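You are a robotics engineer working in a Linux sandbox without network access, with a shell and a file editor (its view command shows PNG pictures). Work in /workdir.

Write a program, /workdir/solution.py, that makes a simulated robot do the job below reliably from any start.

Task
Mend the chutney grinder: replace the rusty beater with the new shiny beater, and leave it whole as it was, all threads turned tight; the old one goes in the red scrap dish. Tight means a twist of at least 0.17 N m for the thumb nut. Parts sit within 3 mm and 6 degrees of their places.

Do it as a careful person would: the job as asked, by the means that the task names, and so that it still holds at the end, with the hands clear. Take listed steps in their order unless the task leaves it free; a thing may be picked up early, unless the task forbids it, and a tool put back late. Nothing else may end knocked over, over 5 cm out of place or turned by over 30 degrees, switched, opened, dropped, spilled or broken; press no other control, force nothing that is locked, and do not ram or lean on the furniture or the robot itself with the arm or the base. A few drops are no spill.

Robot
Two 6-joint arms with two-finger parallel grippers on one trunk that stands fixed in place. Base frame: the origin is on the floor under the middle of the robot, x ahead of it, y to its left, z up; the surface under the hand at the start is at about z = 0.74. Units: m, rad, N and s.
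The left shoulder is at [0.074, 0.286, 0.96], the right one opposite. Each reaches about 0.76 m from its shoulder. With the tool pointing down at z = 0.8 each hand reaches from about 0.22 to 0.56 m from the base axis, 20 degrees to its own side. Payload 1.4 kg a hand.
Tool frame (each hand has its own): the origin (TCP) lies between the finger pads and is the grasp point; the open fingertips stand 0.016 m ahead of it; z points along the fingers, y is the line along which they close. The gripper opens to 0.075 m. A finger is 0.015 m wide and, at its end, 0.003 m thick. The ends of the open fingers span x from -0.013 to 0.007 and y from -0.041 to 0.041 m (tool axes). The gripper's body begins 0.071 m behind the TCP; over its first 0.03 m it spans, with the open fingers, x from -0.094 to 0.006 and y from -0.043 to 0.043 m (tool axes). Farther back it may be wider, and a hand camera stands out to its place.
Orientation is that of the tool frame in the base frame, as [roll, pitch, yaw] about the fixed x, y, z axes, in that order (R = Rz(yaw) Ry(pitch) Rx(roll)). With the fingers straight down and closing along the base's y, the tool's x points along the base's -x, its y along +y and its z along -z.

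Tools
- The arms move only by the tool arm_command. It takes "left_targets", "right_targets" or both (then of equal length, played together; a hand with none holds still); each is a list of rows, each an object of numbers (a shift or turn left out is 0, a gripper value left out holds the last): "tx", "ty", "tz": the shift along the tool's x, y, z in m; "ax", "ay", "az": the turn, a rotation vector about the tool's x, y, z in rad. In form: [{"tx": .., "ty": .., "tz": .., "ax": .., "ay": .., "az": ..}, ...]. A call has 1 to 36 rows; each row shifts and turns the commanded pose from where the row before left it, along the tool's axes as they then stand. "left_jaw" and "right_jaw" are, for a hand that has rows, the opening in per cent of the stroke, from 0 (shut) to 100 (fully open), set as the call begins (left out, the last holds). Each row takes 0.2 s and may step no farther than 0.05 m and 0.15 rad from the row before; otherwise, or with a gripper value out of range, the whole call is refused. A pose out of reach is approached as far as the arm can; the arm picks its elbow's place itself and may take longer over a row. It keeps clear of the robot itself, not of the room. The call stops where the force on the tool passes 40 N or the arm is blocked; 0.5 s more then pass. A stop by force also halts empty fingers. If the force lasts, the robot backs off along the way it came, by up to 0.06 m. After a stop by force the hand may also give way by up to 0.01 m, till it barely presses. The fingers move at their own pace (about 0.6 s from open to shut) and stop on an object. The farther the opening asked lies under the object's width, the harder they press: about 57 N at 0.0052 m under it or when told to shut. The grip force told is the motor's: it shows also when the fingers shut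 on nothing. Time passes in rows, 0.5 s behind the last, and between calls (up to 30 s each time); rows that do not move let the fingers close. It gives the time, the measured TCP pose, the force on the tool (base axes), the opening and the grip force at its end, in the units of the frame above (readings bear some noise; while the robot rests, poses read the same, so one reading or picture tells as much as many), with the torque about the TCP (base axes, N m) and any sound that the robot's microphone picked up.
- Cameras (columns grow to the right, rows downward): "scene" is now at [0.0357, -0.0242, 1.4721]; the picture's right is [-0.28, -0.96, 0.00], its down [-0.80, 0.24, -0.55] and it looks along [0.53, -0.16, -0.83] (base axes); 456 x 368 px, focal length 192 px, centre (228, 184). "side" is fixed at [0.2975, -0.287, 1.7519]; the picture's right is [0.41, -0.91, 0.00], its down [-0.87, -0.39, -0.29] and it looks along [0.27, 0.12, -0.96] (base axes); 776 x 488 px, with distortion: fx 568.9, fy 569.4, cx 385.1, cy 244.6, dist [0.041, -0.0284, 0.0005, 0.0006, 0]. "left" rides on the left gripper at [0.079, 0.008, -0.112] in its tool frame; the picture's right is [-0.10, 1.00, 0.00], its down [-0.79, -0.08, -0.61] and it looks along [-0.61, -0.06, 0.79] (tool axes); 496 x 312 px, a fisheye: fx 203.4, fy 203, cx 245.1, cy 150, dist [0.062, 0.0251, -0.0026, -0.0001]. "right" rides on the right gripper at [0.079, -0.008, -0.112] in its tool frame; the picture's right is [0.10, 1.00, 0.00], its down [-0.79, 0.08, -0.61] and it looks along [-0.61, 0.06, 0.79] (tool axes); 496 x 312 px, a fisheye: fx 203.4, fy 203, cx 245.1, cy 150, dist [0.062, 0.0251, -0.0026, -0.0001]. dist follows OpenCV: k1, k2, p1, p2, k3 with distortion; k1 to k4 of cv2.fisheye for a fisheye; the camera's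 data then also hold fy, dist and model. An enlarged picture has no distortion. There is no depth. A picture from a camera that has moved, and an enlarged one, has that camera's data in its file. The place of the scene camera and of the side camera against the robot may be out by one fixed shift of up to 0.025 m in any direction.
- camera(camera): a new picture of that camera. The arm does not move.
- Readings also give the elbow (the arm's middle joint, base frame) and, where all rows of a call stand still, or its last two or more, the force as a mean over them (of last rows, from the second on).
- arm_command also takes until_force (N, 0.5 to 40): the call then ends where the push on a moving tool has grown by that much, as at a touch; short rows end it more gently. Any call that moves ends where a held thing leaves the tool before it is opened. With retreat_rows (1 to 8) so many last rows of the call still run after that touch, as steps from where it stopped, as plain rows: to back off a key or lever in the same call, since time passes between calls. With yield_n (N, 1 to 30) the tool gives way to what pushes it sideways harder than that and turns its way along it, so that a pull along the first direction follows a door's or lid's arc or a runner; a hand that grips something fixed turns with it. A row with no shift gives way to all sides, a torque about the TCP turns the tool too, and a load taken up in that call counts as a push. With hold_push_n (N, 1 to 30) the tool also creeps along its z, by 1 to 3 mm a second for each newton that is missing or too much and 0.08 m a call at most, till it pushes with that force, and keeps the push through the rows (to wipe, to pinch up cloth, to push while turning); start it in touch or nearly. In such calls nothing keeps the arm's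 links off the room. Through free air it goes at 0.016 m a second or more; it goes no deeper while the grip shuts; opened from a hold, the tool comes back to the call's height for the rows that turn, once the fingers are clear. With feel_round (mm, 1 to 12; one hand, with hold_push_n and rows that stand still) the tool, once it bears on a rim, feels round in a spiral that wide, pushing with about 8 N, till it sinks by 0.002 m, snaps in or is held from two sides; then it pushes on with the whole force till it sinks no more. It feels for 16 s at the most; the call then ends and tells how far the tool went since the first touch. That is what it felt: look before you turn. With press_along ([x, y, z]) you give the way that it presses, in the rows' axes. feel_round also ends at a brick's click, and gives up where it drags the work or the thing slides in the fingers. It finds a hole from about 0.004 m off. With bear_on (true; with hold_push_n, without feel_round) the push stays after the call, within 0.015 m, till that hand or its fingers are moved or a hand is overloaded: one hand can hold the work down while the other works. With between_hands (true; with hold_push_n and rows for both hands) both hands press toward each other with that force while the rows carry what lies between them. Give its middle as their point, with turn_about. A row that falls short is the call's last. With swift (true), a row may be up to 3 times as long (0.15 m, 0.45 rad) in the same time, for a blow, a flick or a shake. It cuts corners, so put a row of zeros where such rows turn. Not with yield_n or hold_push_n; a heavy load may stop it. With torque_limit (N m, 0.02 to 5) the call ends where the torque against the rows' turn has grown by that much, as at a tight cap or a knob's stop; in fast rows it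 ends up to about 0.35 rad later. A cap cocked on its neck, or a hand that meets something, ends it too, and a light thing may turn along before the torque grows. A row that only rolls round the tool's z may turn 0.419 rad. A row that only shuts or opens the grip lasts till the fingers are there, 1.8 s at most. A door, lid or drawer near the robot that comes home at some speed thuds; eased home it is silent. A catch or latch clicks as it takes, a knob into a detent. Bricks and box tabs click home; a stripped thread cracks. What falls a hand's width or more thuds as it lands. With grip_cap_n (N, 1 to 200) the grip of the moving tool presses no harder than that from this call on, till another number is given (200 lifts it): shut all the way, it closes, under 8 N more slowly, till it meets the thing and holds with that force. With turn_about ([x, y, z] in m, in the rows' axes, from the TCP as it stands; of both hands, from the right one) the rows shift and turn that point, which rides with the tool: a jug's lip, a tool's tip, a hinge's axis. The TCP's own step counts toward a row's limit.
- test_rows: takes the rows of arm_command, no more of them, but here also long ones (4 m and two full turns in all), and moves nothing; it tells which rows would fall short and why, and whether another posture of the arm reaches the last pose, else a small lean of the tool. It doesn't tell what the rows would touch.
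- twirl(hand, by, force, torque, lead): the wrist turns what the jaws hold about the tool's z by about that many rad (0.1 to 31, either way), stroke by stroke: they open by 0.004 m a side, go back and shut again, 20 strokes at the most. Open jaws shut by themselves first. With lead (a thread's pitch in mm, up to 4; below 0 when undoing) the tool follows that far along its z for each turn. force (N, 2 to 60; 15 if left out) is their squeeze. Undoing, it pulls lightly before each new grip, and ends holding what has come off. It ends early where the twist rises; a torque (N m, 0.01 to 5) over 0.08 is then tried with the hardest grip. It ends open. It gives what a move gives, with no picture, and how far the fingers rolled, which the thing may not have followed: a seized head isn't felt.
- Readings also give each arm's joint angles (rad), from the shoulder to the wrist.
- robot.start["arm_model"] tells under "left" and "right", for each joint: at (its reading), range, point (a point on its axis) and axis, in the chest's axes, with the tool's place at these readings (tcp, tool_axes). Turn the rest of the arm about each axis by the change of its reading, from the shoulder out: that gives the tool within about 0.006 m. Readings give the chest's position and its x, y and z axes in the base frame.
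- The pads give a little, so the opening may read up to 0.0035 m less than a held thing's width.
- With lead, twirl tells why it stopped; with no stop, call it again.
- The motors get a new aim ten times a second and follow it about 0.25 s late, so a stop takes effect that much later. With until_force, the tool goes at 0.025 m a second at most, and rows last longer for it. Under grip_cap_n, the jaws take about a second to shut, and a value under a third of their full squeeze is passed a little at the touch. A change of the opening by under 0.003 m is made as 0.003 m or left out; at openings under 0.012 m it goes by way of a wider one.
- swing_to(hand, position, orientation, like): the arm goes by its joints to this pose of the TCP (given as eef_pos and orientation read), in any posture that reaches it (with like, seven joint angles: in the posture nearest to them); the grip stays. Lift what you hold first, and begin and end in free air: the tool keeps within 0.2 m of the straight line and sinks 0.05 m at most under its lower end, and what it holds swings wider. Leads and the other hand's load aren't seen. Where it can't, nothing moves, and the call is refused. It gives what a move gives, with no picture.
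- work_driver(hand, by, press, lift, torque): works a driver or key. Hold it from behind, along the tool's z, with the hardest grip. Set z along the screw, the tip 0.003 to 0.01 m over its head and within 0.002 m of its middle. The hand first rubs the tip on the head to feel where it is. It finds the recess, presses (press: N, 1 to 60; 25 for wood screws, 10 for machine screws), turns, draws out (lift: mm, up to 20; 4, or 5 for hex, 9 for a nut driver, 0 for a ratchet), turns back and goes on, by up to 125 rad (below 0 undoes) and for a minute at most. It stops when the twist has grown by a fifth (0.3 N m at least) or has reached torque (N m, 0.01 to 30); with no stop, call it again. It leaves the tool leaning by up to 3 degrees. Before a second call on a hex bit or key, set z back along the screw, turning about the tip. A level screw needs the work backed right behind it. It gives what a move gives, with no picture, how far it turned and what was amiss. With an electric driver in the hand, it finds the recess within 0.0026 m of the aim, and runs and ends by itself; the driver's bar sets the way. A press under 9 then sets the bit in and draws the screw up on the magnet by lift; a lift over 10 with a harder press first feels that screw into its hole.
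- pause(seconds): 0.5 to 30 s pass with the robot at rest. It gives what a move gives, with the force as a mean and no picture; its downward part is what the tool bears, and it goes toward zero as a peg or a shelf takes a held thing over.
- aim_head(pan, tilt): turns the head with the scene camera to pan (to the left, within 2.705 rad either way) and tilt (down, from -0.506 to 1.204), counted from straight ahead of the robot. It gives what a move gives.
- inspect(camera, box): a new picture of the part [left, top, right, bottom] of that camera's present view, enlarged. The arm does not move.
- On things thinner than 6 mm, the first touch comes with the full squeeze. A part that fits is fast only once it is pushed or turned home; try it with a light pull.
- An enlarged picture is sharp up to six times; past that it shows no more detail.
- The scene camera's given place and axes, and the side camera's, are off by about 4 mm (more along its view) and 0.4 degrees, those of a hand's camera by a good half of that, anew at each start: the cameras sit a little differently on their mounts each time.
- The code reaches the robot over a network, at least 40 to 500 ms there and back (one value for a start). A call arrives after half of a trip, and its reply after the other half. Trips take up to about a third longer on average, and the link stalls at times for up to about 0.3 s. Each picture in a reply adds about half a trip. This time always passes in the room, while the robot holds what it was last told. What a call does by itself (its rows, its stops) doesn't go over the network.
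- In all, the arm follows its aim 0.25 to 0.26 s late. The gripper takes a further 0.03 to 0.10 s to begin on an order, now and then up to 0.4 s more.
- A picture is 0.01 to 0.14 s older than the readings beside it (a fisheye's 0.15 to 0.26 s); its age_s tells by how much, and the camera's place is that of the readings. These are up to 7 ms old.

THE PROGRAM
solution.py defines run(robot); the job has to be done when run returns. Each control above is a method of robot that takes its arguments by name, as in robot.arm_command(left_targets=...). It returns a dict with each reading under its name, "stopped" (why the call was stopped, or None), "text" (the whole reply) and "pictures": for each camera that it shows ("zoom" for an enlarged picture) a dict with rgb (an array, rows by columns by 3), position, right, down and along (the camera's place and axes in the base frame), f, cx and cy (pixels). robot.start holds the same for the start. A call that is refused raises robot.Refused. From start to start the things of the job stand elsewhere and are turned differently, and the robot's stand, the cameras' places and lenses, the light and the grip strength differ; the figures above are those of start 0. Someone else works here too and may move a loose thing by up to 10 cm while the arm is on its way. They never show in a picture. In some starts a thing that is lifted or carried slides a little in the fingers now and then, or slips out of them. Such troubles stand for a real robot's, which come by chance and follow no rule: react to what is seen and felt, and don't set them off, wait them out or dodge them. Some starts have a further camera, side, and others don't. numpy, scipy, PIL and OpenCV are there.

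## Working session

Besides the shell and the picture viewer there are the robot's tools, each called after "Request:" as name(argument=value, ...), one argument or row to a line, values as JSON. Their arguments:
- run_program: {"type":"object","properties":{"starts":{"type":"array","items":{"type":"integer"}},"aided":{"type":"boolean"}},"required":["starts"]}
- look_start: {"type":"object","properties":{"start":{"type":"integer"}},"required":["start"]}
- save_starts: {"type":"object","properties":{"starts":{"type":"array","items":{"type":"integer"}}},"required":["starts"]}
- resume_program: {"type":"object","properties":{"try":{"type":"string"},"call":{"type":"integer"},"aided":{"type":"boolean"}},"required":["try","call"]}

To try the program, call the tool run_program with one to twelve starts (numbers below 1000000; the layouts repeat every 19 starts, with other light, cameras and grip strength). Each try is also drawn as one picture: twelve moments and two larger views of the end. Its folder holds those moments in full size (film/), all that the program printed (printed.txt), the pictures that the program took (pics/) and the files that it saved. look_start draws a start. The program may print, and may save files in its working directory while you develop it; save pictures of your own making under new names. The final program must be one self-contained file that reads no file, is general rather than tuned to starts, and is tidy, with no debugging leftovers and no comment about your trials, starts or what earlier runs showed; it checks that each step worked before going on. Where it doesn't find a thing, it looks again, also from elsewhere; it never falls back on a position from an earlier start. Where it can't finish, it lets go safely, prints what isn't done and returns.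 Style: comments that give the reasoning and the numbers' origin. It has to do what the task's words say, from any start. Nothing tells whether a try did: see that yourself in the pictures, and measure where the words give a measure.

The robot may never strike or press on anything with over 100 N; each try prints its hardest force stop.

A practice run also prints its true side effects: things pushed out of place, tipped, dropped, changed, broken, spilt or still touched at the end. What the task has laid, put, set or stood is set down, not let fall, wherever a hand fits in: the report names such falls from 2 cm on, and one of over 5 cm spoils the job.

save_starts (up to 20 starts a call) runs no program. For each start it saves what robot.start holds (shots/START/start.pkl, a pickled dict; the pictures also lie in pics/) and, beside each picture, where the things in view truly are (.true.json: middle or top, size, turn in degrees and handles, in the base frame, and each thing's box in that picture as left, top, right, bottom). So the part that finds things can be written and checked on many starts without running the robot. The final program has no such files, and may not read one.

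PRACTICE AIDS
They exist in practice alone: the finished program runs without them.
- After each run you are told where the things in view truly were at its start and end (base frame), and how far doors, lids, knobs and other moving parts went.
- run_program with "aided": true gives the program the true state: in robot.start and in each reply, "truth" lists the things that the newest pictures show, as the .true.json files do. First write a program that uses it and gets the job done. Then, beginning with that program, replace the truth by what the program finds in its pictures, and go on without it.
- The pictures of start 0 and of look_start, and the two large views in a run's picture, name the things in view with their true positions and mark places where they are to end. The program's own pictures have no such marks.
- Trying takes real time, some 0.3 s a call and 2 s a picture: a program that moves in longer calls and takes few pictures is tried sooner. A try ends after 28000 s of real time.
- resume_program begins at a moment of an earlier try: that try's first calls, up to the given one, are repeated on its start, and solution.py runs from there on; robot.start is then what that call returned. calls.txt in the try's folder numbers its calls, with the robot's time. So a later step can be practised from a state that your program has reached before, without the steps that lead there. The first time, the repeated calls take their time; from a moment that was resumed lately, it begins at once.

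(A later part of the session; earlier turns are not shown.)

```bash
cd /workdir && for s in 0 1 2 3 4 5 6 7 8 9 10 11; do echo "== $s"; grep -E "^(TUM|PLAN|NOTE DROP|NOTE still|Not|not|Tumb)" runs/056_start$s/out.txt | cut -c1-210 | head -24; done
```

```text
== 0
NOTE DROP thumb nut 0.1 [ 0.4075 -0.1102  0.8895] 0.021987650279251075
TUM thumb nut v40 IN [ 0.4005 -0.1159  0.7983] tilt 28 fit 0.78 true [0.402, -0.111, 0.797] 27 [-2. -5.  1.]
PLAN cost 0.05 yaw 1.27 lean -0.00 side -0.00 w 0.0258 room 1.6 margin 0.54 [ 0.4008 -0.1149  0.8148] pinch -0.2
TUM thumb nut v47 out [ 0.3695 -0.3676  0.7528] tilt 1 fit 0.88 true [0.37, -0.361, 0.753] 0 [-0. -7. -0.]
== 1
NOTE DROP thumb nut 0.25 [ 0.4025 -0.1319  0.8906] 0.04139812129927262
TUM thumb nut v40 IN [ 0.4119 -0.0916  0.795 ] tilt 0 fit 0.00 true [0.395, -0.175, 0.749] 180 [17. 83. 46.]
TUM thumb nut v44 out [ 0.391  -0.1725  0.7477] tilt 180 fit 0.86 true [0.395, -0.175, 0.749] 180 [-4.  3. -1.]
PLAN cost 0.95 yaw -1.74 lean -0.40 side -0.00 w 0.0227 room 7.9 margin 0.22 [ 0.3901 -0.1774  0.757 ] pinch 137.8
TUM thumb nut v50 out [ 0.376  -0.3095  0.7573] tilt 90 fit 0.75 true [0.38, -0.311, 0.756] 90 [-4.  2.  1.]
PLAN cost 0.24 yaw -0.97 lean -0.20 side -0.00 w 0.0226 room 23.0 margin 0.76 [ 0.3777 -0.312   0.7674] pinch 266.2
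TUM thumb nut v56 out [ 0.367  -0.3111  0.7522] tilt 1 fit 0.83 true [0.371, -0.313, 0.753] 0 [-4.  2. -1.]
== 2
NOTE DROP thumb nut 0.95 [ 0.4405 -0.0973  0.902 ] 0.024862055861606065
TUM thumb nut v60 IN [ 0.4393 -0.0921  0.8021] tilt 90 fit 0.69 true [0.442, -0.093, 0.798] 90 [-3.  1.  4.]
PLAN cost -0.28 yaw 0.37 lean 0.10 side -0.00 w 0.0273 room 3.4 margin 0.58 [ 0.4387 -0.0923  0.8186] pinch -2.1
TUM thumb nut v65 IN [ 0.4316 -0.0962  0.802 ] tilt 90 fit 0.68 true [0.434, -0.098, 0.798] 90 [-2.  2.  4.]
PLAN cost -0.55 yaw 0.37 lean -0.00 side 0.00 w 0.0172 room 1.0 margin 0.43 [ 0.4326 -0.0959  0.8185] pinch -3.6
TUM thumb nut v72 out [ 0.4172 -0.2709  0.753 ] tilt 0 fit 0.00 true [0.411, -0.263, 0.756] 90 [ 6. -8. -3.]
TUM thumb nut v76 out [ 0.4172 -0.3709  0.753 ] tilt 0 fit 0.00 true [0.411, -0.263, 0.756] 90 [   6. -108.   -3.]
TUM thumb nut v80 out [ 0.4172 -0.2709  0.753 ] tilt 0 fit 0.00 true [0.411, -0.263, 0.756] 90 [ 6. -8. -3.]
TUM thumb nut v84 out [ 0.4172 -0.3709  0.753 ] tilt 0 fit 0.00 true [0.411, -0.263, 0.756] 90 [   6. -108.   -3.]
TUM thumb nut v88 IN [ 0.4614 -0.0842  0.7965] tilt 0 fit 0.00 true [0.411, -0.263, 0.756] 90 [ 50. 179.  40.]
TUM thumb nut v92 out [ 0.4172 -0.1709  0.749 ] tilt 0 fit 0.00 true [0.411, -0.263, 0.756] 90 [ 6. 92. -7.]
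TUM thumb nut v96 out [ 0.5172 -0.2709  0.753 ] tilt 0 fit 0.00 true [0.411, -0.263, 0.756] 90 [106.  -8.  -3.]
== 3
NOTE DROP collar 0.25 [ 0.4073 -0.1174  0.8905] 0.02981198878778866
TUM collar v47 IN [ 0.4115 -0.1195  0.7933] tilt 180 fit 0.77 true [0.414, -0.12, 0.791] 0 [-3.  0.  2.]
PLAN cost 0.17 yaw 1.67 lean -0.00 side 0.00 w 0.019 room -0.3 margin 0.64 [ 0.4114 -0.1185  0.8098] pinch 0.5
TUM collar v52 IN [ 0.4108 -0.1201  0.7938] tilt 1 fit 0.80 true [0.414, -0.121, 0.791] 0 [-3.  1.  3.]
PLAN cost 0.00 yaw 1.44 lean -0.00 side -0.02 w 0.0189 room 0.1 margin 0.64 [ 0.4107 -0.1191  0.8103] pinch -0.3
TUM collar v57 IN [ 0.4112 -0.1197  0.7931] tilt 179 fit 0.80 true [0.414, -0.12, 0.791] 0 [-3.  0.  2.]
PLAN cost 0.07 yaw 1.55 lean -0.00 side -0.01 w 0.0188 room 0.4 margin 0.65 [ 0.4111 -0.1187  0.8096] pinch 0.0
TUM collar v62 IN [ 0.4117 -0.12    0.792 ] tilt 177 fit 0.81 true [0.414, -0.121, 0.791] 0 [-2.  1.  1.]
PLAN cost 0.42 yaw 1.57 lean -0.00 side 0.00 w 0.019 room 0.3 margin 0.64 [ 0.4117 -0.119   0.8085] pinch 1.8
TUM collar v69 out [ 0.41   -0.2656  0.7501] tilt 1 fit 0.82 true [0.41, -0.266, 0.749] 0 [-0.  0.  1.]
== 4
NOTE DROP thumb nut 0.85 [ 0.3732 -0.1297  0.9018] 0.05728105161137999
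TUM thumb nut v60 IN [ 0.3989 -0.1037  0.8095] tilt 176 fit 0.80 true [0.399, -0.102, 0.808] 176 [-0. -2.  1.]
PLAN cost -0.93 yaw 0.87 lean 0.10 side -0.00 w 0.0229 room 7.7 margin 0.69 [ 0.3984 -0.1041  0.826 ] pinch -6.0
TUM thumb nut v67 out [ 0.3374 -0.2784  0.7531] tilt 180 fit 0.74 true [0.339, -0.276, 0.753] 180 [-2. -2.  0.]
PLAN cost 0.87 yaw -0.97 lean 0.90 side -0.00 w 0.0228 room 16.9 margin 0.54 [ 0.3331 -0.2721  0.7604] pinch 187.7
TUM thumb nut v74 out [ 0.3141 -0.2684  0.7582] tilt 90 fit 0.63 true [0.316, -0.267, 0.756] 90 [-2. -1.  2.]
PLAN cost 0.29 yaw -0.22 lean 0.50 side -0.00 w 0.0236 room 23.1 margin 0.34 [ 0.3101 -0.2675  0.7679] pinch 203.5
TUM thumb nut v79 out [ 0.3142 -0.2684  0.7584] tilt 90 fit 0.62 true [0.316, -0.267, 0.756] 90 [-2. -1.  2.]
PLAN cost 0.29 yaw -0.22 lean 0.50 side -0.00 w 0.0238 room 23.2 margin 0.34 [ 0.3102 -0.2675  0.7681] pinch 204.3
TUM thumb nut v86 out [ 0.3117 -0.2684  0.7563] tilt 42 fit 0.82 true [0.313, -0.266, 0.756] 41 [-1. -2.  0.]
PLAN cost 0.04 yaw -0.10 lean 0.50 side -0.01 w 0.0227 room 23.0 margin 0.32 [ 0.3076 -0.2679  0.766 ] pinch 206.5
TUM thumb nut v91 out [ 0.3117 -0.2685  0.7566] tilt 41 fit 0.83 true [0.313, -0.266, 0.756] 41 [-1. -3.  1.]
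PLAN cost 0.04 yaw -0.07 lean 0.50 side 0.00 w 0.023 room 23.4 margin 0.31 [ 0.3076 -0.2682  0.7663] pinch 207.8
TUM thumb nut v96 out [ 0.3118 -0.2683  0.7564] tilt 42 fit 0.82 true [0.313, -0.266, 0.756] 41 [-1. -2.  0.]
PLAN cost 0.05 yaw -0.07 lean 0.50 side -0.00 w 0.0231 room 23.2 margin 0.31 [ 0.3076 -0.268   0.7661] pinch 207.7
TUM thumb nut v101 out [ 0.3116 -0.2685  0.7564] tilt 41 fit 0.82 true [0.313, -0.266, 0.756] 41 [-1. -2.  0.]
PLAN cost 0.05 yaw -0.09 lean 0.50 side -0.02 w 0.0229 room 23.0 margin 0.32 [ 0.3075 -0.2679  0.766 ] pinch 206.7
TUM thumb nut v106 out [ 0.3114 -0.2682  0.7564] tilt 42 fit 0.82 true [0.313, -0.266, 0.756] 41 [-2. -2.  0.]
PLAN cost 0.05 yaw -0.07 lean 0.40 side -0.00 w 0.0231 room 23.4 margin 0.41 [ 0.3083 -0.2679  0.7665] pinch 205.2
== 5
NOTE DROP thumb nut 0.2 [ 0.4033 -0.1084  0.8899] 0.020866498041278235
TUM thumb nut v40 IN [ 0.4117 -0.1245  0.802 ] tilt 90 fit 0.62 true [0.413, -0.116, 0.798] 90 [-1. -9.  4.]
PLAN cost 0.71 yaw 1.57 lean -0.00 side 0.00 w 0.0276 room 0.7 margin 0.50 [ 0.4117 -0.1235  0.8185] pinch 2.7
TUM thumb nut v45 IN [ 0.4169 -0.1193  0.8008] tilt 89 fit 0.67 true [0.418, -0.11, 0.798] 90 [-1. -9.  3.]
PLAN cost -0.44 yaw 1.72 lean -0.00 side 0.00 w 0.0233 room 2.7 margin 0.50 [ 0.4167 -0.1183  0.8173] pinch -3.1
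TUM thumb nut v50 IN [ 0.4213 -0.12    0.8014] tilt 88 fit 0.61 true [0.423, -0.111, 0.798] 90 [-2. -9.  3.]
PLAN cost -0.19 yaw 1.72 lean -0.00 side -0.00 w 0.0227 room 1.3 margin 0.48 [ 0.4212 -0.119   0.8179] pinch -1.8
TUM thumb nut v55 IN [ 0.4269 -0.1192  0.8011] tilt 89 fit 0.61 true [0.428, -0.11, 0.798] 90 [-1. -9.  3.]
PLAN cost -0.02 yaw 2.02 lean -0.00 side -0.00 w 0.0261 room 1.4 margin 0.51 [ 0.4265 -0.1183  0.8176] pinch -1.0
TUM thumb nut v60 IN [ 0.4209 -0.1238  0.8001] tilt 89 fit 0.57 true [0.422, -0.114, 0.798] 90 [ -1. -10.   2.]
PLAN cost 0.10 yaw 1.97 lean -0.00 side 0.09 w 0.023 room 1.9 margin 0.37 [ 0.422  -0.1223  0.8165] pinch -0.4
TUM thumb nut v65 IN [ 0.4201 -0.1244  0.8011] tilt 89 fit 0.63 true [0.421, -0.115, 0.798] 90 [-1. -9.  3.]
PLAN cost 0.38 yaw 1.72 lean -0.00 side -0.00 w 0.0256 room 0.4 margin 0.49 [ 0.4199 -0.1234  0.8176] pinch 1.0
TUM thumb nut v70 IN [ 0.4165 -0.1247  0.8017] tilt 90 fit 0.63 true [0.418, -0.116, 0.798] 90 [-2. -9.  4.]
PLAN cost 0.36 yaw 1.57 lean -0.00 side 0.00 w 0.0249 room 0.6 margin 0.48 [ 0.4165 -0.1237  0.8182] pinch 0.9
TUM thumb nut v75 IN [ 0.4215 -0.1241  0.8013] tilt 89 fit 0.61 true [0.423, -0.115, 0.798] 90 [-2. -9.  3.]
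PLAN cost 0.17 yaw 1.61 lean -0.00 side -0.10 w 0.0227 room 1.0 margin 0.63 [ 0.4198 -0.1231  0.8177] pinch -0.0
TUM thumb nut v80 IN [ 0.4222 -0.1221  0.8017] tilt 89 fit 0.64 true [0.424, -0.113, 0.798] 90 [-2. -9.  4.]
PLAN cost 0.15 yaw 1.87 lean -0.00 side -0.00 w 0.0257 room 0.8 margin 0.50 [ 0.4219 -0.1211  0.8182] pinch -0.1
== 6
NOTE DROP collar 0.2 [ 0.4109 -0.1173  0.8913] 0.030882412351575936
TUM collar v47 IN [ 0.4118 -0.1176  0.7926] tilt 1 fit 0.81 true [0.414, -0.116, 0.791] 0 [-2. -2.  2.]
PLAN cost 0.21 yaw 1.44 lean -0.00 side -0.01 w 0.0189 room 0.1 margin 0.58 [ 0.4118 -0.1166  0.8091] pinch 0.7
TUM collar v52 IN [ 0.4219 -0.1166  0.7914] tilt 176 fit 0.83 true [0.424, -0.115, 0.791] 0 [-2. -2.  0.]
PLAN cost 0.65 yaw 1.87 lean -0.00 side -0.00 w 0.0193 room -0.3 margin 0.59 [ 0.4217 -0.1156  0.8079] pinch 2.8
TUM collar v59 out [ 0.4091 -0.2671  0.7491] tilt 1 fit 0.85 true [0.411, -0.265, 0.749] 0 [-2. -2.  0.]
== 7
NOTE DROP thumb nut 0.15 [ 0.4045 -0.1037  0.8908] 0.02014833111979424
TUM thumb nut v40 IN [ 0.4085 -0.1192  0.8009] tilt 90 fit 0.64 true [0.412, -0.126, 0.798] 90 [-4.  7.  3.]
PLAN cost -0.01 yaw 1.17 lean -0.00 side -0.08 w 0.0227 room 1.0 margin 0.69 [ 0.4076 -0.1177  0.8173] pinch -0.9
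TUM thumb nut v45 IN [ 0.4146 -0.0866  0.7945] tilt 0 fit 0.00 true [0.415, -0.124, 0.798] 90 [-0. 37. -4.]
TUM thumb nut v49 out [ 0.412  -0.1109  0.749 ] tilt 0 fit 0.00 true [0.415, -0.124, 0.798] 90 [ -3.  13. -49.]
TUM thumb nut v53 IN [ 0.4116 -0.1175  0.8016] tilt 90 fit 0.62 true [0.415, -0.124, 0.798] 90 [-3.  7.  4.]
PLAN cost 0.11 yaw 1.42 lean -0.00 side 0.00 w 0.0255 room 0.9 margin 0.62 [ 0.4118 -0.1165  0.8181] pinch -0.3
TUM thumb nut v58 IN [ 0.4082 -0.1168  0.8013] tilt 89 fit 0.63 true [0.411, -0.123, 0.798] 90 [-3.  6.  3.]
PLAN cost -0.26 yaw 1.40 lean -0.00 side 0.04 w 0.023 room 1.7 margin 0.58 [ 0.4089 -0.1159  0.8178] pinch -2.1
TUM thumb nut v63 IN [ 0.4034 -0.1161  0.8011] tilt 89 fit 0.64 true [0.407, -0.123, 0.798] 90 [-4.  7.  3.]
PLAN cost 0.11 yaw 1.27 lean -0.00 side 0.00 w 0.0242 room 0.7 margin 0.62 [ 0.4037 -0.1151  0.8176] pinch -0.3
TUM thumb nut v68 IN [ 0.3981 -0.115   0.8006] tilt 89 fit 0.62 true [0.401, -0.122, 0.798] 90 [-3.  7.  3.]
PLAN cost -0.15 yaw 1.27 lean -0.00 side 0.11 w 0.0226 room 2.0 margin 0.52 [ 0.4001 -0.1145  0.817 ] pinch -1.6
TUM thumb nut v73 IN [ 0.3979 -0.1149  0.8007] tilt 89 fit 0.62 true [0.401, -0.122, 0.798] 90 [-3.  7.  3.]
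PLAN cost 0.39 yaw 1.12 lean -0.00 side 0.00 w 0.0245 room 0.1 margin 0.62 [ 0.3983 -0.114   0.8172] pinch 1.2
TUM thumb nut v78 IN [ 0.3986 -0.1155  0.8013] tilt 89 fit 0.65 true [0.402, -0.122, 0.798] 90 [-3.  7.  3.]
PLAN cost 0.13 yaw 1.12 lean -0.00 side -0.00 w 0.023 room 1.0 margin 0.62 [ 0.3991 -0.1146  0.8178] pinch -0.1
== 8
NOTE DROP collar 0.9 [ 0.3958 -0.1027  0.8997] 0.022224629421410104
TUM collar v60 IN [ 0.3832 -0.0845  0.7914] tilt 1 fit 0.80 true [0.386, -0.088, 0.791] 180 [-3.  4.  0.]
PLAN cost 0.49 yaw -0.24 lean -0.00 side -0.01 w 0.019 room -0.6 margin 0.65 [ 0.3842 -0.0846  0.8079] pinch 2.4
TUM collar v67 out [ 0.3576 -0.2643  0.7487] tilt 1 fit 0.86 true [0.359, -0.267, 0.749] 180 [-1.  3. -0.]
TUM thumb nut v79 IN [ 0.4131 -0.0897  0.7955] tilt 0 fit 0.00 true [0.315, -0.262, 0.753] 0 [ 98. 172.  42.]
TUM thumb nut v83 out [ 0.3964 -0.0873  0.749 ] tilt 0 fit 0.00 true [0.315, -0.262, 0.753] 0 [ 81. 175.  -4.]
TUM thumb nut v87 IN [ 0.4131 -0.0897  0.7955] tilt 0 fit 0.00 true [0.315, -0.262, 0.753] 0 [ 98. 172.  42.]
TUM thumb nut v91 out [ 0.3964 -0.0873  0.749 ] tilt 0 fit 0.00 true [0.315, -0.262, 0.753] 0 [ 81. 175.  -4.]
TUM thumb nut v95 out [ 0.2964 -0.0873  0.749 ] tilt 0 fit 0.00 true [0.315, -0.262, 0.753] 0 [-19. 175.  -4.]
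TUM thumb nut v99 out [ 0.4964 -0.0873  0.749 ] tilt 0 fit 0.00 true [0.315, -0.262, 0.753] 0 [181. 175.  -4.]
TUM thumb nut v103 out [0.3964 0.0127 0.749 ] tilt 0 fit 0.00 true [0.315, -0.262, 0.753] 0 [ 81. 275.  -4.]
== 9
NOTE DROP thumb nut 0.9 [ 0.3903 -0.1169  0.9019] 0.038959506427753
TUM thumb nut v59 IN [ 0.4137 -0.1067  0.8014] tilt 89 fit 0.59 true [0.417, -0.115, 0.798] 90 [-3.  8.  3.]
PLAN cost -0.47 yaw 1.57 lean 0.10 side -0.00 w 0.0267 room 4.8 margin 0.71 [ 0.4137 -0.1074  0.8179] pinch -3.3
TUM thumb nut v64 IN [ 0.4026 -0.1115  0.7961] tilt 179 fit 0.82 true [0.405, -0.119, 0.795] 180 [-2.  8.  1.]
PLAN cost 0.51 yaw 1.12 lean 0.10 side 0.00 w 0.0228 room 0.3 margin 0.78 [ 0.4024 -0.1121  0.8127] pinch 1.1
TUM thumb nut v71 out [ 0.3855 -0.2528  0.7535] tilt 178 fit 0.72 true [0.387, -0.259, 0.753] 180 [-2.  6.  1.]
PLAN cost 0.89 yaw 0.67 lean 0.90 side -0.00 w 0.0225 room 17.4 margin 0.30 [ 0.3795 -0.2576  0.7609] pinch 184.8
TUM thumb nut v78 out [ 0.372  -0.258   0.7588] tilt 90 fit 0.64 true [0.374, -0.265, 0.756] 90 [-2.  7.  3.]
PLAN cost 0.24 yaw 0.37 lean 0.70 side 0.00 w 0.0251 room 20.2 margin 0.31 [ 0.3664 -0.2602  0.7675] pinch 185.8
TUM thumb nut v85 out [ 0.3693 -0.2577  0.7541] tilt 1 fit 0.77 true [0.371, -0.265, 0.753] 0 [-2.  7.  1.]
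== 10
NOTE DROP thumb nut 0.2 [ 0.4018 -0.1037  0.8906] 0.02273508126260822
TUM thumb nut v40 IN [ 0.4211 -0.1148  0.8013] tilt 90 fit 0.59 true [0.425, -0.119, 0.798] 90 [-4.  4.  3.]
PLAN cost 0.33 yaw 1.87 lean -0.00 side 0.00 w 0.0272 room 0.7 margin 0.63 [ 0.4208 -0.1138  0.8178] pinch 0.7
TUM thumb nut v45 IN [ 0.421  -0.1139  0.7999] tilt 89 fit 0.62 true [0.425, -0.118, 0.798] 90 [-4.  4.  2.]
PLAN cost -0.19 yaw 1.87 lean -0.00 side -0.00 w 0.023 room 1.3 margin 0.64 [ 0.4207 -0.113   0.8164] pinch -1.8
TUM thumb nut v50 out [ 0.3125 -0.2993  0.753 ] tilt 0 fit 0.00 true [0.43, -0.291, 0.756] 90 [-118.   -8.   -3.]
TUM thumb nut v54 out [ 0.3125 -0.3993  0.753 ] tilt 0 fit 0.00 true [0.43, -0.291, 0.756] 90 [-118. -108.   -3.]
TUM thumb nut v58 out [ 0.3125 -0.2993  0.753 ] tilt 0 fit 0.00 true [0.43, -0.291, 0.756] 90 [-118.   -8.   -3.]
TUM thumb nut v62 out [ 0.3125 -0.3993  0.753 ] tilt 0 fit 0.00 true [0.43, -0.291, 0.756] 90 [-118. -108.   -3.]
TUM thumb nut v66 out [ 0.3125 -0.1993  0.749 ] tilt 0 fit 0.00 true [0.43, -0.291, 0.756] 90 [-118.   92.   -7.]
TUM thumb nut v70 IN [ 0.4132 -0.083   0.7947] tilt 0 fit 0.00 true [0.43, -0.291, 0.756] 90 [-17. 208.  39.]
TUM thumb nut v74 out [ 0.4253 -0.2879  0.7581] tilt 89 fit 0.63 true [0.43, -0.291, 0.756] 90 [-5.  3.  2.]
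PLAN cost 0.26 yaw 1.57 lean 0.80 side 0.00 w 0.0263 room 4.7 margin 0.14 [ 0.4253 -0.2947  0.7661] pinch 207.8
== 11
NOTE DROP collar 0.2 [ 0.4009 -0.1123  0.8913] 0.02808612717869415
TUM collar v45 IN [ 0.4008 -0.1154  0.7937] tilt 0 fit 0.75 true [0.403, -0.115, 0.791] 0 [-2. -0.  3.]
PLAN cost 0.15 yaw 1.27 lean -0.00 side -0.00 w 0.0188 room -0.8 margin 0.63 [ 0.4011 -0.1144  0.8102] pinch 0.5
TUM collar v50 IN [ 0.4194 -0.1169  0.7914] tilt 177 fit 0.79 true [0.422, -0.116, 0.791] 0 [-3. -1.  0.]
PLAN cost 0.19 yaw 1.89 lean -0.00 side 0.02 w 0.0189 room -0.5 margin 0.63 [ 0.4194 -0.1158  0.8079] pinch 0.5
TUM collar v57 out [ 0.3547 -0.268   0.75  ] tilt 1 fit 0.85 true [0.358, -0.267, 0.749] 0 [-3. -1.  1.]
```

```bash
cd /workdir && grep -nE "" runs/056_start8/out.txt | sed -n '/NOTE DROP/,$p' | cut -c1-200 | head -120
```

```text
351:NOTE DROP collar 0.9 [ 0.3958 -0.1027  0.8997] 0.022224629421410104
352:  . r t596.8 n3 {'jaw': 40.0} [ 0.4034 -0.0752  0.8999] e [0.6 0.9 0.2] [ 0.4 -0.4  0.3] F [-3.4 -2.1 -0.4] T [ 0.01 -0.01  0.05] w 0.0301 g 0.0 
353:  . r t598.4 n3 {'jaw': 0.0} [ 0.4035 -0.0749  0.9   ] e [0.7 1.2 0.4] [0.1 0.  0.2] F [-3.6 -2.6 -0.7] T [ 0.04 -0.02  0.05] w 0.0 g 43.8 
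354:NOTE the collar slipped out of the fingers
355:  . r t600.0 n3 {'jaw': 46.13} [ 0.4018 -0.0759  0.8981] e [-1.   0.2 -1.5] [0.1 0.2 0.1] F [2. 1. 0.] T [0.01 0.02 0.03] w 0.035 g 0.1 
356:  . r t601.4 n3  [ 0.4033 -0.0757  0.9375] e [ 0.5  0.4 -2.2] [0.3 0.  0.1] F [ 0.  -0.3 -1.4] T [ 0.   -0.04 -0.02] w 0.035 g 0.0 
357:  . r t602.5 n1 {'swing': 1} [ 0.4033 -0.0756  0.9376] e [ 0.5  0.5 -2.1] [0.3 0.  0.1] F [ 0.9 -0.2 -1.1] T [ 0.   -0.03 -0.02] w 0.035 g 0.0 
358:  . r t606.2 n15  [ 0.4069 -0.0877  0.874 ] e [0.3 0.3 0.7] [ 0.  -0.1 -0.4] F [-3.  -2.8 -0.4] T [ 0.02  0.   -0.02] w 0.035 g 0.0 
359:  view 60 r
360:  . r t607.7 n1 {'swing': 1} [ 0.4069 -0.0876  0.874 ] e [0.3 0.4 0.7] [ 0.  -0.1 -0.4] F [-2.3 -2.5  0.9] T [-0.01 -0.04 -0.01] w 0.035 g 0.1 
361:  . r t611.5 n15  [ 0.431  -0.0712  0.8931] e [-1.1 -0.  -1.5] [-0.3  0.6  0.3] F [ 0.5  0.5 -1.4] T [0.03 0.04 0.03] w 0.035 g 0.0 
362:  view 61 r
363:  . r t612.9 n1 {'swing': 1} [ 0.431  -0.0712  0.8933] e [-1.1 -0.  -1.3] [-0.3  0.6  0.3] F [ 0.5  0.1 -0.3] T [-0.03  0.06  0.02] w 0.035 g 0.2 
364:  . r t615.7 n10  [ 0.439  -0.0837  0.8937] e [-0.7  1.  -0.9] [0.1 0.1 0.6] F [ 0.6  0.7 -0.5] T [0.02 0.   0.03] w 0.035 g 0.1 
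365:  view 62 r
366:  . r t617.1 n1 {'swing': 1} [ 0.4391 -0.0837  0.8938] e [-0.6  1.  -0.8] [0.1 0.1 0.6] F [-0.4 -0.8 -1. ] T [ 0.02 -0.03  0.01] w 0.035 g 0.1 
367:  . r t619.9 n10  [ 0.4216 -0.0876  0.8738] e [ 0.3 -0.9  0.5] [-0.2 -0.4  0.5] F [-2.8 -1.  -0.1] T [ 0.01 -0.05 -0.01] w 0.035 g 0.0 
368:  view 63 r
369:TUM collar v60 IN [ 0.3832 -0.0845  0.7914] tilt 1 fit 0.80 true [0.386, -0.088, 0.791] 180 [-3.  4.  0.]
370:PLAN cost 0.49 yaw -0.24 lean -0.00 side -0.01 w 0.019 room -0.6 margin 0.65 [ 0.3842 -0.0846  0.8079] pinch 2.4
371:  . r t631.1 n1 {'swing': 1} [ 0.4217 -0.0873  0.8734] e [ 0.4 -0.6  0.1] [-0.2 -0.4  0.3] F [-3.4 -3.   0. ] T [-0.02 -0.05  0.06] w 0.035 g 0.1 
372:  . r t633.9 n10 {'jaw': 35.95} [ 0.3834 -0.0855  0.8492] e [-0.8 -1.   1.2] [ 0.   0.1 -0.4] F [1.6 0.3 1.4] T [-0.03  0.04 -0.02] w 0.027 g 0.0 
373:  . r t635.0 n2  [ 0.3841 -0.0847  0.8243] e [-0.1 -0.2  1.4] [ 0.1  0.  -0.4] F [0.2 0.4 1.1] T [0.02 0.02 0.01] w 0.027 g 0.1 
374:  . r t636.6 n4  [ 0.384  -0.0845  0.8094] e [-0.2  0.   1.4] [ 0.   0.1 -0.2] F [-0.8 -2.   1. ] T [ 0.    0.01 -0.01] w 0.027 g 0.1 
375:  . r t637.8 n2  [ 0.384  -0.0848  0.8079] e [-0.3 -0.3 -0.1] [ 0.   0.1 -0.2] F [-0.8  0.3  1.1] T [-0.04  0.03 -0.04] w 0.027 g 0.1 
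376:  . r t639.4 n3 {'jaw': 0.0} [ 0.3839 -0.0849  0.808 ] e [-0.4 -0.4  0. ] [ 0.   0.1 -0.1] F [-1.1 -0.6  1.8] T [-0.03 -0.02 -0.01] w 0.0179 g 58.5 
377:  . r t641.2 n5  [ 0.3848 -0.0842  0.8347] e [ 0.6  0.3 -3.2] [-0.1  0.2 -0. ] F [ 0.3  0.  -2. ] T [ 0.04 -0.04 -0.06] w 0.0179 g 58.7 
378:  . r t642.6 n1 {'swing': 1} [ 0.3847 -0.0845  0.8364] e [ 0.4  0.1 -1.5] [ 0.   0.1 -0. ] F [ 4.9  1.7 -0.3] T [-0.02  0.02  0.03] w 0.0179 g 57.9 
379:  . r t646.8 n17  [ 0.3579 -0.2608  0.7927] e [0.2 0.4 2. ] [-0.3  0.1 -0. ] F [-1.1 -0.4  1.3] T [-0.06  0.03 -0.04] w 0.0179 g 57.8 
380:  view 64 r
381:S r v64 collar* [ 0.356  -0.2611  0.7695] y21 t0.8 fit [0.78] dguess [-1.2 -0.1 -1.6] dtrue [-2.   4.9 -1.5] y14 t180
382:  view 65 r
383:S r v65 tray [ 0.3988 -0.3294  0.7415] y0 t0.1 fit [0.92] dguess [1.8 1.9 1.5] dtrue [0.8 3.6 1.5] y-90 t0
384:  . r t649.0 n1 {'swing': 1} [ 0.3579 -0.2614  0.7915] e [ 0.3 -0.2  0.8] [-0.3  0.1 -0.1] F [-0.5 -0.2  1.3] T [-0.02  0.03 -0.03] w 0.0179 g 57.7 
385:  . r t650.2 n2  [ 0.359  -0.262   0.7922] e [ 0.3 -0.9 -0.3] [-0.2  0.1 -0.1] F [-1.9  0.6  0.6] T [-0.03  0.   -0.02] w 0.0179 g 58.2 
386:  . r t652.2 n6  [ 0.3592 -0.2619  0.7671] e [ 0.4 -0.8  0.5] [-0.3  0.3 -0.1] F [-0.4  0.7  1.1] T [-0.05  0.02  0.01] w 0.0179 g 57.8 
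387:  . r t653.8 n3 {'jaw': 45.2} [ 0.3584 -0.2623  0.7666] e [-0.4 -1.2  0. ] [-0.1  0.3 -0.2] F [1.4 0.5 0. ] T [-0.03  0.02 -0.02] w 0.0338 g 0.0 
388:  . r t655.2 n3  [ 0.3584 -0.2619  0.8045] e [-0.3 -0.8 -2.1] [-0.1  0.1 -0.2] F [ 0.8  1.2 -3.3] T [ 0.   -0.09  0.01] w 0.0338 g 0.1 
389:  . r t656.5 n3 {'jaw': 46.13} [ 0.3586 -0.2619  0.8045] e [-0.1 -0.8 -2.1] [-0.1  0.1 -0.2] F [ 0.3  0.2 -1.9] T [ 0.   -0.01 -0.05] w 0.0338 g 0.1 
390:  . r t657.9 n3  [ 0.3586 -0.2618  0.8451] e [-0.1 -0.8 -1.5] [-0.1  0.1 -0.2] F [ 1.5 -0.9 -2.6] T [-0.05 -0.03  0.03] w 0.0338 g 0.0 
391:  . r t658.9 n1 {'swing': 1} [ 0.3589 -0.2618  0.8452] e [ 0.2 -0.8 -1.3] [-0.1  0.  -0.2] F [ 0.  -0.1 -1.6] T [-0.01 -0.03 -0.02] w 0.0338 g 0.0 
392:  . r t662.3 n13 {'jaw': 40.0} [ 0.4143 -0.0911  0.9241] e [ 0.1 -0.9  1.3] [ 0.1 -0.2  0.4] F [-4.5 -2.5 -1.1] T [0.02 0.   0.07] w 0.0299 g 0.0 
393:  view 66 r
394:S r v66 jar [ 0.4123 -0.0888  0.7403] y135 t0.3 fit [0.79] dguess [-1.9  1.4 -0.5] dtrue [-5.   5.5  0.8] y0 t0
395:  . r t663.8 n1 {'swing': 1} [ 0.4154 -0.0901  0.9234] e [1.2 0.1 0.6] [ 0.1 -0.2  0.4] F [-3.1 -1.9 -0.5] T [-0.02 -0.01  0.05] w 0.0299 g 0.1 
396:  . r t669.0 n22  [ 0.3452 -0.2786  0.8858] e [-0.6  0.2 -0.6] [-0.   0.1 -0.4] F [2.3 0.9 0.3] T [-0.02  0.01  0.02] w 0.0299 g 0.0 
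397:  view 67 r
398:  . r t670.5 n1 {'swing': 1} [ 0.3452 -0.2786  0.8859] e [-0.6  0.2 -0.5] [-0.   0.1 -0.4] F [ 1.9  1.3 -0.2] T [-0.02  0.03 -0.02] w 0.0299 g 0.0 
399:  . r t674.3 n15  [ 0.3595 -0.2546  0.8316] e [-0.3  0.1  0.9] [0.  0.  0.4] F [-2.2  0.1  0.8] T [-0.03  0.02  0.03] w 0.0299 g 0.1 
400:  view 68 r
401:  . r t675.7 n1 {'swing': 1} [ 0.359  -0.2547  0.8311] e [-0.8 -0.   0.4] [0.  0.  0.4] F [0.4 0.7 1. ] T [0.   0.04 0.02] w 0.0299 g 0.1 
402:  . r t678.5 n10  [ 0.3638 -0.2576  0.8309] e [ 0.2 -0.2  0.2] [0.1 0.1 0.3] F [1.1 0.4 0. ] T [-0.02  0.02  0.04] w 0.0299 g 0.2 
403:  view 69 r
404:  . r t680.0 n1 {'swing': 1} [ 0.3637 -0.2576  0.8309] e [ 0.1 -0.2  0.2] [0.1 0.1 0.3] F [ 1.4  0.7 -1. ] T [0.   0.03 0.  ] w 0.0299 g 0.3 
405:  . r t682.7 n10  [ 0.3649 -0.2617  0.8305] e [-0.3  0.2 -0.2] [0.  0.1 0.5] F [-0.8  0.3 -0.3] T [-0.02 -0.03  0.04] w 0.0299 g 0.1 
406:  view 70 r
407:TUM collar v67 out [ 0.3576 -0.2643  0.7487] tilt 1 fit 0.86 true [0.359, -0.267, 0.749] 180 [-1.  3. -0.]
408:  . r t693.3 n1 {'swing': 1} [ 0.3651 -0.2617  0.8306] e [-0.1  0.2 -0.1] [0.  0.1 0.2] F [ 1.2 -0.1  0. ] T [-0.02  0.01  0.03] w 0.0299 g 0.0 
409:  . r t696.5 n12 {'jaw': 40.0} [ 0.4132 -0.0875  0.9226] e [0.4 1.5 0.3] [ 0.1 -0.1  0.4] F [-3.6 -1.5 -0.8] T [0.   0.01 0.  ] w 0.0299 g 0.1 
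410:  view 71 r
411:S r v71 jar [ 0.4124 -0.0901  0.7402] y136 t0.4 fit [0.77] dguess [-0.3 -1.1 -0.1] dtrue [-4.8  4.2  0.7] y1 t0
412:  . r t698.0 n1 {'swing': 1} [ 0.4135 -0.0885  0.9229] e [0.7 0.4 0.6] [ 0.1 -0.   0.2] F [-1.   0.1  0.1] T [ 0.03 -0.02  0.03] w 0.0299 g 0.1 
413:  . r t702.3 n18 {'jaw': 43.87} [ 0.4109 -0.0932  0.8512] e [-0.3 -1.2 -1.6] [-0.5  0.3 -0.7] F [ 3.7  1.6 -0.8] T [-0.02 -0.01 -0.05] w 0.033 g 0.2 
414:  view 72 r
415:S r v72 shiny beater [ 0.4144 -0.0882  0.7894] y147 t0.4 fit [0.6, 0.6, 0.6, 0.6, 0.6, 0.6, 0.6, 0.6, 0.59, 0.59, 0.38, 0.36, 0.34] dguess [ 1.1  1.7 -0.2] dtrue [-3.6  6.8 -0.6] y1 t0
416:  . r t704.8 n2  [ 0.4127 -0.0912  0.8282] e [-0.1 -0.6  0.5] [-0.   0.  -0.4] F [-1.1 -1.7  1. ] T [ 0.01  0.04 -0.08] w 0.033 g 0.1 
417:  . r t706.3 n4  [ 0.4123 -0.0914  0.8137] e [-0.5 -0.7  1.1] [-0.1  0.1 -0.2] F [0.1 0.1 1.5] T [-0.03  0.06 -0.04] w 0.033 g 0.0 
418:  . r t707.5 n2  [ 0.4123 -0.0916  0.8119] e [-0.5 -0.9 -0.8] [-0.1  0.2 -0.3] F [-2.1 -0.4  0.5] T [-0.01  0.07 -0.04] w 0.033 g 0.0 
419:  . r t708.7 n2  [ 0.4133 -0.0898  0.8125] e [ 0.5  0.8 -0.1] [-0.1  0.1 -0.1] F [-3.8 -0.7  0.4] T [0.02 0.05 0.02] w 0.033 g 0.1 
420:  . r t709.9 n2  [ 0.4135 -0.0902  0.8127] e [0.7 0.5 0.1] [-0.1  0.1 -0.1] F [ 0.3  0.9 -0.2] T [ 0.    0.   -0.01] w 0.033 g 0.0 
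421:  . r t711.5 n3 {'jaw': 0.0} [ 0.4138 -0.0908  0.8127] e [ 1.  -0.1  0.1] [-0.2 -0.1 -0.2] F [ 0.5 -0.   0.9] T [-0.02 -0.03 -0.03] w 0.0168 g 58.1 
422:  . r t714.0 n9  [ 0.4134 -0.0905  0.8591] e [ 0.6  0.1 -2.2] [-0.3  0.1 -0.1] F [-3.2 -1.  -1. ] T [ 0.06 -0.06  0.  ] w 0.0168 g 58.7 
423:  . r t715.1 n1 {'swing': 1} [ 0.4136 -0.0902  0.8602] e [ 0.8  0.4 -1.1] [-0.3  0.  -0.2] F [ 2.5  1.3 -1.3] T [ 0.   -0.01 -0.02] w 0.0168 g 58.1 
424:  . r t717.6 n8  [ 0.3988 -0.0777  0.8883] e [-0.8 -0.   1.8] [0.1 0.2 0.5] F [-0.7 -0.7  0.1] T [-0.04  0.07  0.03] w 0.0168 g 57.9 
425:  view 73 r
426:S r v73 stud [ 0.4135 -0.0891  0.7895] y-0 t0.3 fit [0.86, 0.86, 0.86, 0.86, 0.86, 0.86, 0.86, 0.86, 0.86, 0.86, 0.56, 0.42] dguess [-0.9 -0.9 -0.2] dtrue 
427:  view 74 r
428:S r v74 shiny beater* [ 0.399  -0.0764  0.8645] y139 t0.6 fit [0.72] dguess [-1.4 -0.6 -0.5] dtrue [-4.   5.6 -1.5] y1 t1
429:NOTE room 1.1296775499457097 0.005989223768983169
430:  . r t719.8 n1  [ 0.4102 -0.0891  0.8765] e [-2.2  1.1 -0.4] [0.3 0.3 0.2] F [-3.1 -2.8 -0.1] T [ 0.03 -0.02  0.03] w 0.0168 g 58.2 
431:  . r t721.4 n4  [ 0.4106 -0.0899  0.8588] e [-1.8  0.3  0.9] [-0.   0.3  0. ] F [-1.  -0.8  0.4] T [0.   0.05 0.02] w 0.0168 g 58.4 
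432:  . r t722.6 n2  [ 0.412  -0.0908  0.858 ] e [-0.4 -0.6  0.1] [-0.1  0.4 -0.2] F [-3.8 -1.7 -0.3] T [0.02 0.   0.  ] w 0.0168 g 57.9 
433:  . r t723.8 n2  [ 0.412  -0.0905  0.8577] e [-0.4 -0.3 -0.1] [-0.1  0.4 -0. ] F [-3.4 -2.2 -0.6] T [-0.01  0.04 -0.02] w 0.0168 g 57.6 
434:  . r t726.1 n8  [ 0.4131 -0.0904  0.8439] e [ 0.7 -0.2  1. ] [-0.2  0.1 -0.1] F [-0.7 -0.1  1.1] T [-0.03  0.04 -0.03] w 0.0168 g 57.6 
435:  . r t728.7 n9  [ 0.4129 -0.0905  0.8129] e [ 0.5 -0.4  1.5] [-0.2 -0.1 -0.1] F [0.1 0.1 1.2] T [-0.04  0.06 -0.04] w 0.0168 g 58.0 
436:  . r t730.2 n3 {'jaw': 43.73} [ 0.4132 -0.0904  0.8122] e [ 0.8 -0.3  0.8] [-0.2 -0.1 -0.1] F [-0.   0.1  1.5] T [-0.03  0.03 -0.02] w 0.0328 g 0.1 
437:  . r t731.6 n3  [ 0.4131 -0.0908  0.856 ] e [ 0.7 -0.6 -1.9] [-0.3 -0.  -0.1] F [ 2.2  1.5 -1.6] T [ 0.01 -0.03  0.  ] w 0.0328 g 0.0 
438:  . r t732.7 n1 {'swing': 1} [ 0.413 -0.09   0.857] e [ 0.6  0.2 -1. ] [-0.2 -0.1 -0. ] F [3.3 0.8 0. ] T [-0.03 -0.02  0.01] w 0.0328 g 0.1 
439:  . r t736.7 n16 {'jaw': 46.13} [ 0.3551 -0.2637  0.802 ] e [-0.2  1.   1.2] [ 0.  -0.2  0.3] F [ 0.8 -0.7  1.4] T [-0.01  0.06  0.08] w 0.0359 g 0.0 
440:  view 75 r
441:S r v75 collar [ 0.3578 -0.2626  0.7428] y-0 t0.1 fit [0.86, 0.86, 0.86, 0.86, 0.86, 0.86, 0.86, 0.86, 0.86, 0.86, 0.34, 0.18] dguess [ 0.3  1.8 -0.9] dtrue [-1.2  4.4 -1.2] y-7 t180
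442:  . r t738.4 n2  [ 0.3546 -0.2631  0.7757] e [-0.9 -0.2  0.8] [0.1 0.  0. ] F [ 0.7 -1.4  1.6] T [0.   0.03 0.01] w 0.0359 g 0.0 
443:  . r t739.9 n4  [ 0.3556 -0.263   0.7609] e [ 0.  -0.1  1. ] [ 0.1 -0.1  0.1] F [-0.2 -0.8  2.2] T [0.   0.01 0.  ] w 0.0359 g 0.1 
444:  . r t741.1 n2  [ 0.3552 -0.2628  0.7595] e [-0.4  0.1 -0.4] [0.1 0.  0.1] F [-0.2  0.1  1.3] T [-0.02  0.02  0.04] w 0.0359 g 0.1 
445:  . r t742.7 n3 {'jaw': 0.0} [ 0.3561 -0.2631  0.76  ] e [ 0.5 -0.2  0.1] [ 0.1 -0.  -0.1] F [-2.2 -0.3  1.3] T [ 0.01 -0.03 -0.03] w 0.018 g 58.2 
446:  . r t744.1 n3  [ 0.3557 -0.263   0.7788] e [ 0.1 -0.1 -1.1] [ 0.1  0.  -0.1] F [ 0.4 -0.3 -2.1] T [ 0.   -0.03  0.01] w 0.018 g 58.1 
447:  . r t745.2 n1 {'swing': 1} [ 0.3558 -0.2629  0.7788] e [ 0.2 -0.  -1.1] [ 0.1  0.  -0.1] F [ 1.  -0.1 -2.5] T [ 0.   -0.05 -0.03] w 0.018 g 58.0 
448:  . r t749.2 n16  [ 0.4023 -0.0754  0.8803] e [-0.5 -0.8  0.1] [-0.1  0.2 -0.3] F [1.  0.7 0.8] T [-0.04  0.03 -0.06] w 0.018 g 58.2 
449:  view 76 r
450:S r v76 shiny beater [ 0.4131 -0.0897  0.7904] y137 t0.4 fit [0.65, 0.65, 0.65, 0.65, 0.64, 0.64, 0.6, 0.58, 0.58, 0.5, 0.39, 0.34, 0.28] dguess [-0.4 -0.6  0.9] dtrue [-3.9  4.3  0.4] y1 t0
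451:  view 77 r
452:S r v77 collar* [ 0.4041 -0.0737  0.8627] y23 t0.1 fit [0.69] dguess [ 0.4  0.8 -0.4] dtrue [-2.9  5.3 -1.3] y-8 t180
453:NOTE room 0.9744133150748837 0.009922565566126428
454:  . r t751.9 n1  [ 0.4106 -0.0919  0.8718] e [-0.3 -0.7  0.9] [-0.  -0.2 -0.4] F [1.8 1.1 0.3] T [-0.06  0.06 -0.05] w 0.018 g 57.9 
455:  . r t753.4 n4  [ 0.4112 -0.092   0.853 ] e [ 0.3 -0.8  1. ] [ 0.  -0.3 -0.4] F [-0.2  0.4  2. ] T [-0.01  0.01 -0.06] w 0.018 g 58.4 
456:  . r t754.6 n2  [ 0.4112 -0.092   0.8529] e [ 0.3 -0.8  0.9] [ 0.  -0.3 -0.4] F [-0.5  0.2  0.9] T [-0.04  0.02  0.  ] w 0.018 g 58.4 
457:  . r t755.8 n2  [ 0.4109 -0.0915  0.8528] e [-0.  -0.3  0.9] [-0.  -0.2 -0.3] F [-2.4 -1.2  0.7] T [-0.01 -0.04 -0.04] w 0.018 g 57.8 
458:  . r t758.2 n8  [ 0.4116 -0.0907  0.8389] e [0.7 0.5 2. ] [ 0.1 -0.4 -0.3] F [-0.4  0.1  1.6] T [-0.03  0.04 -0.01] w 0.018 g 57.9 
459:  . r t760.0 n5  [ 0.4117 -0.0905  0.8243] e [0.8 0.6 0.9] [ 0.1 -0.4 -0.3] F [0.6 0.1 1.5] T [ 0.02  0.04 -0.01] w 0.018 g 57.9 
460:  . r t761.5 n3 {'jaw': 45.33} [ 0.4115 -0.0906  0.8233] e [ 0.6  0.6 -0.1] [-0.1 -0.1 -0.2] F [-1.2 -0.8  0.6] T [0.   0.02 0.01] w 0.034 g 0.1 
461:  . r t762.7 n2  [ 0.4116 -0.0908  0.8548] e [ 0.6  0.4 -3.1] [-0.2  0.1 -0.3] F [-0.3 -0.1 -2.2] T [ 0.05 -0.05 -0.04] w 0.034 g 0.0 
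462:STEP 10 screw on the thumb nut t762.7 cpu 92
463:  . r t763.8 n1 {'swing': 1} [ 0.4116 -0.091   0.8572] e [ 0.7  0.2 -0.8] [-0.1 -0.1 -0.3] F [ 4.3  1.9 -1. ] T [ 0.04 -0.02 -0.03] w 0.034 g 0.1 
464:  . r t767.8 n16 {'jaw': 51.73} [ 0.3127 -0.2608  0.8015] e [-0.2  0.7  1.1] [ 0.2 -0.   0.1] F [0.4 0.1 1.1] T [ 0.    0.01 -0.03] w 0.0389 g 0.0 
465:  view 78 r
466:S r v78 thumb nut [ 0.3129 -0.2617  0.7431] y-5 t0.3 fit [0.77, 0.77, 0.77, 0.76, 0.76, 0.74, 0.36, 0.28, 0.28, 0.27, 0.25, 0.24] dguess [-0.  -0.2  0.3] dtrue [-2.1  2.3 -0.9] y2 t0
467:  . r t769.3 n1  [ 0.3124 -0.2613  0.7766] e [-0.4  0.4  1. ] [ 0.2 -0.   0. ] F [-0.5  0.6  2.5] T [-0.01  0.05 -0.01] w 0.0389 g 0.2 
468:  . r t770.8 n4  [ 0.3121 -0.2615  0.7612] e [-0.8  0.2  0.5] [0.2 0.1 0. ] F [-0.7  0.5  1.3] T [0.03 0.01 0.01] w 0.0389 g 0.1 
469:  . r t772.0 n2  [ 0.3126 -0.2616  0.7607] e [-0.3  0.1  0. ] [0.2 0.2 0. ] F [-3.1  0.   0.7] T [ 0.02  0.02 -0.01] w 0.0389 g 0.1 
470:  . r t773.6 n3 {'jaw': 0.0} [ 0.3137 -0.2616  0.761 ] e [0.8 0.2 0.3] [ 0.2  0.1 -0.1] F [-2.3  0.2  0.9] T [ 0.01 -0.01  0.01] w 0.0226 g 58.2 
```

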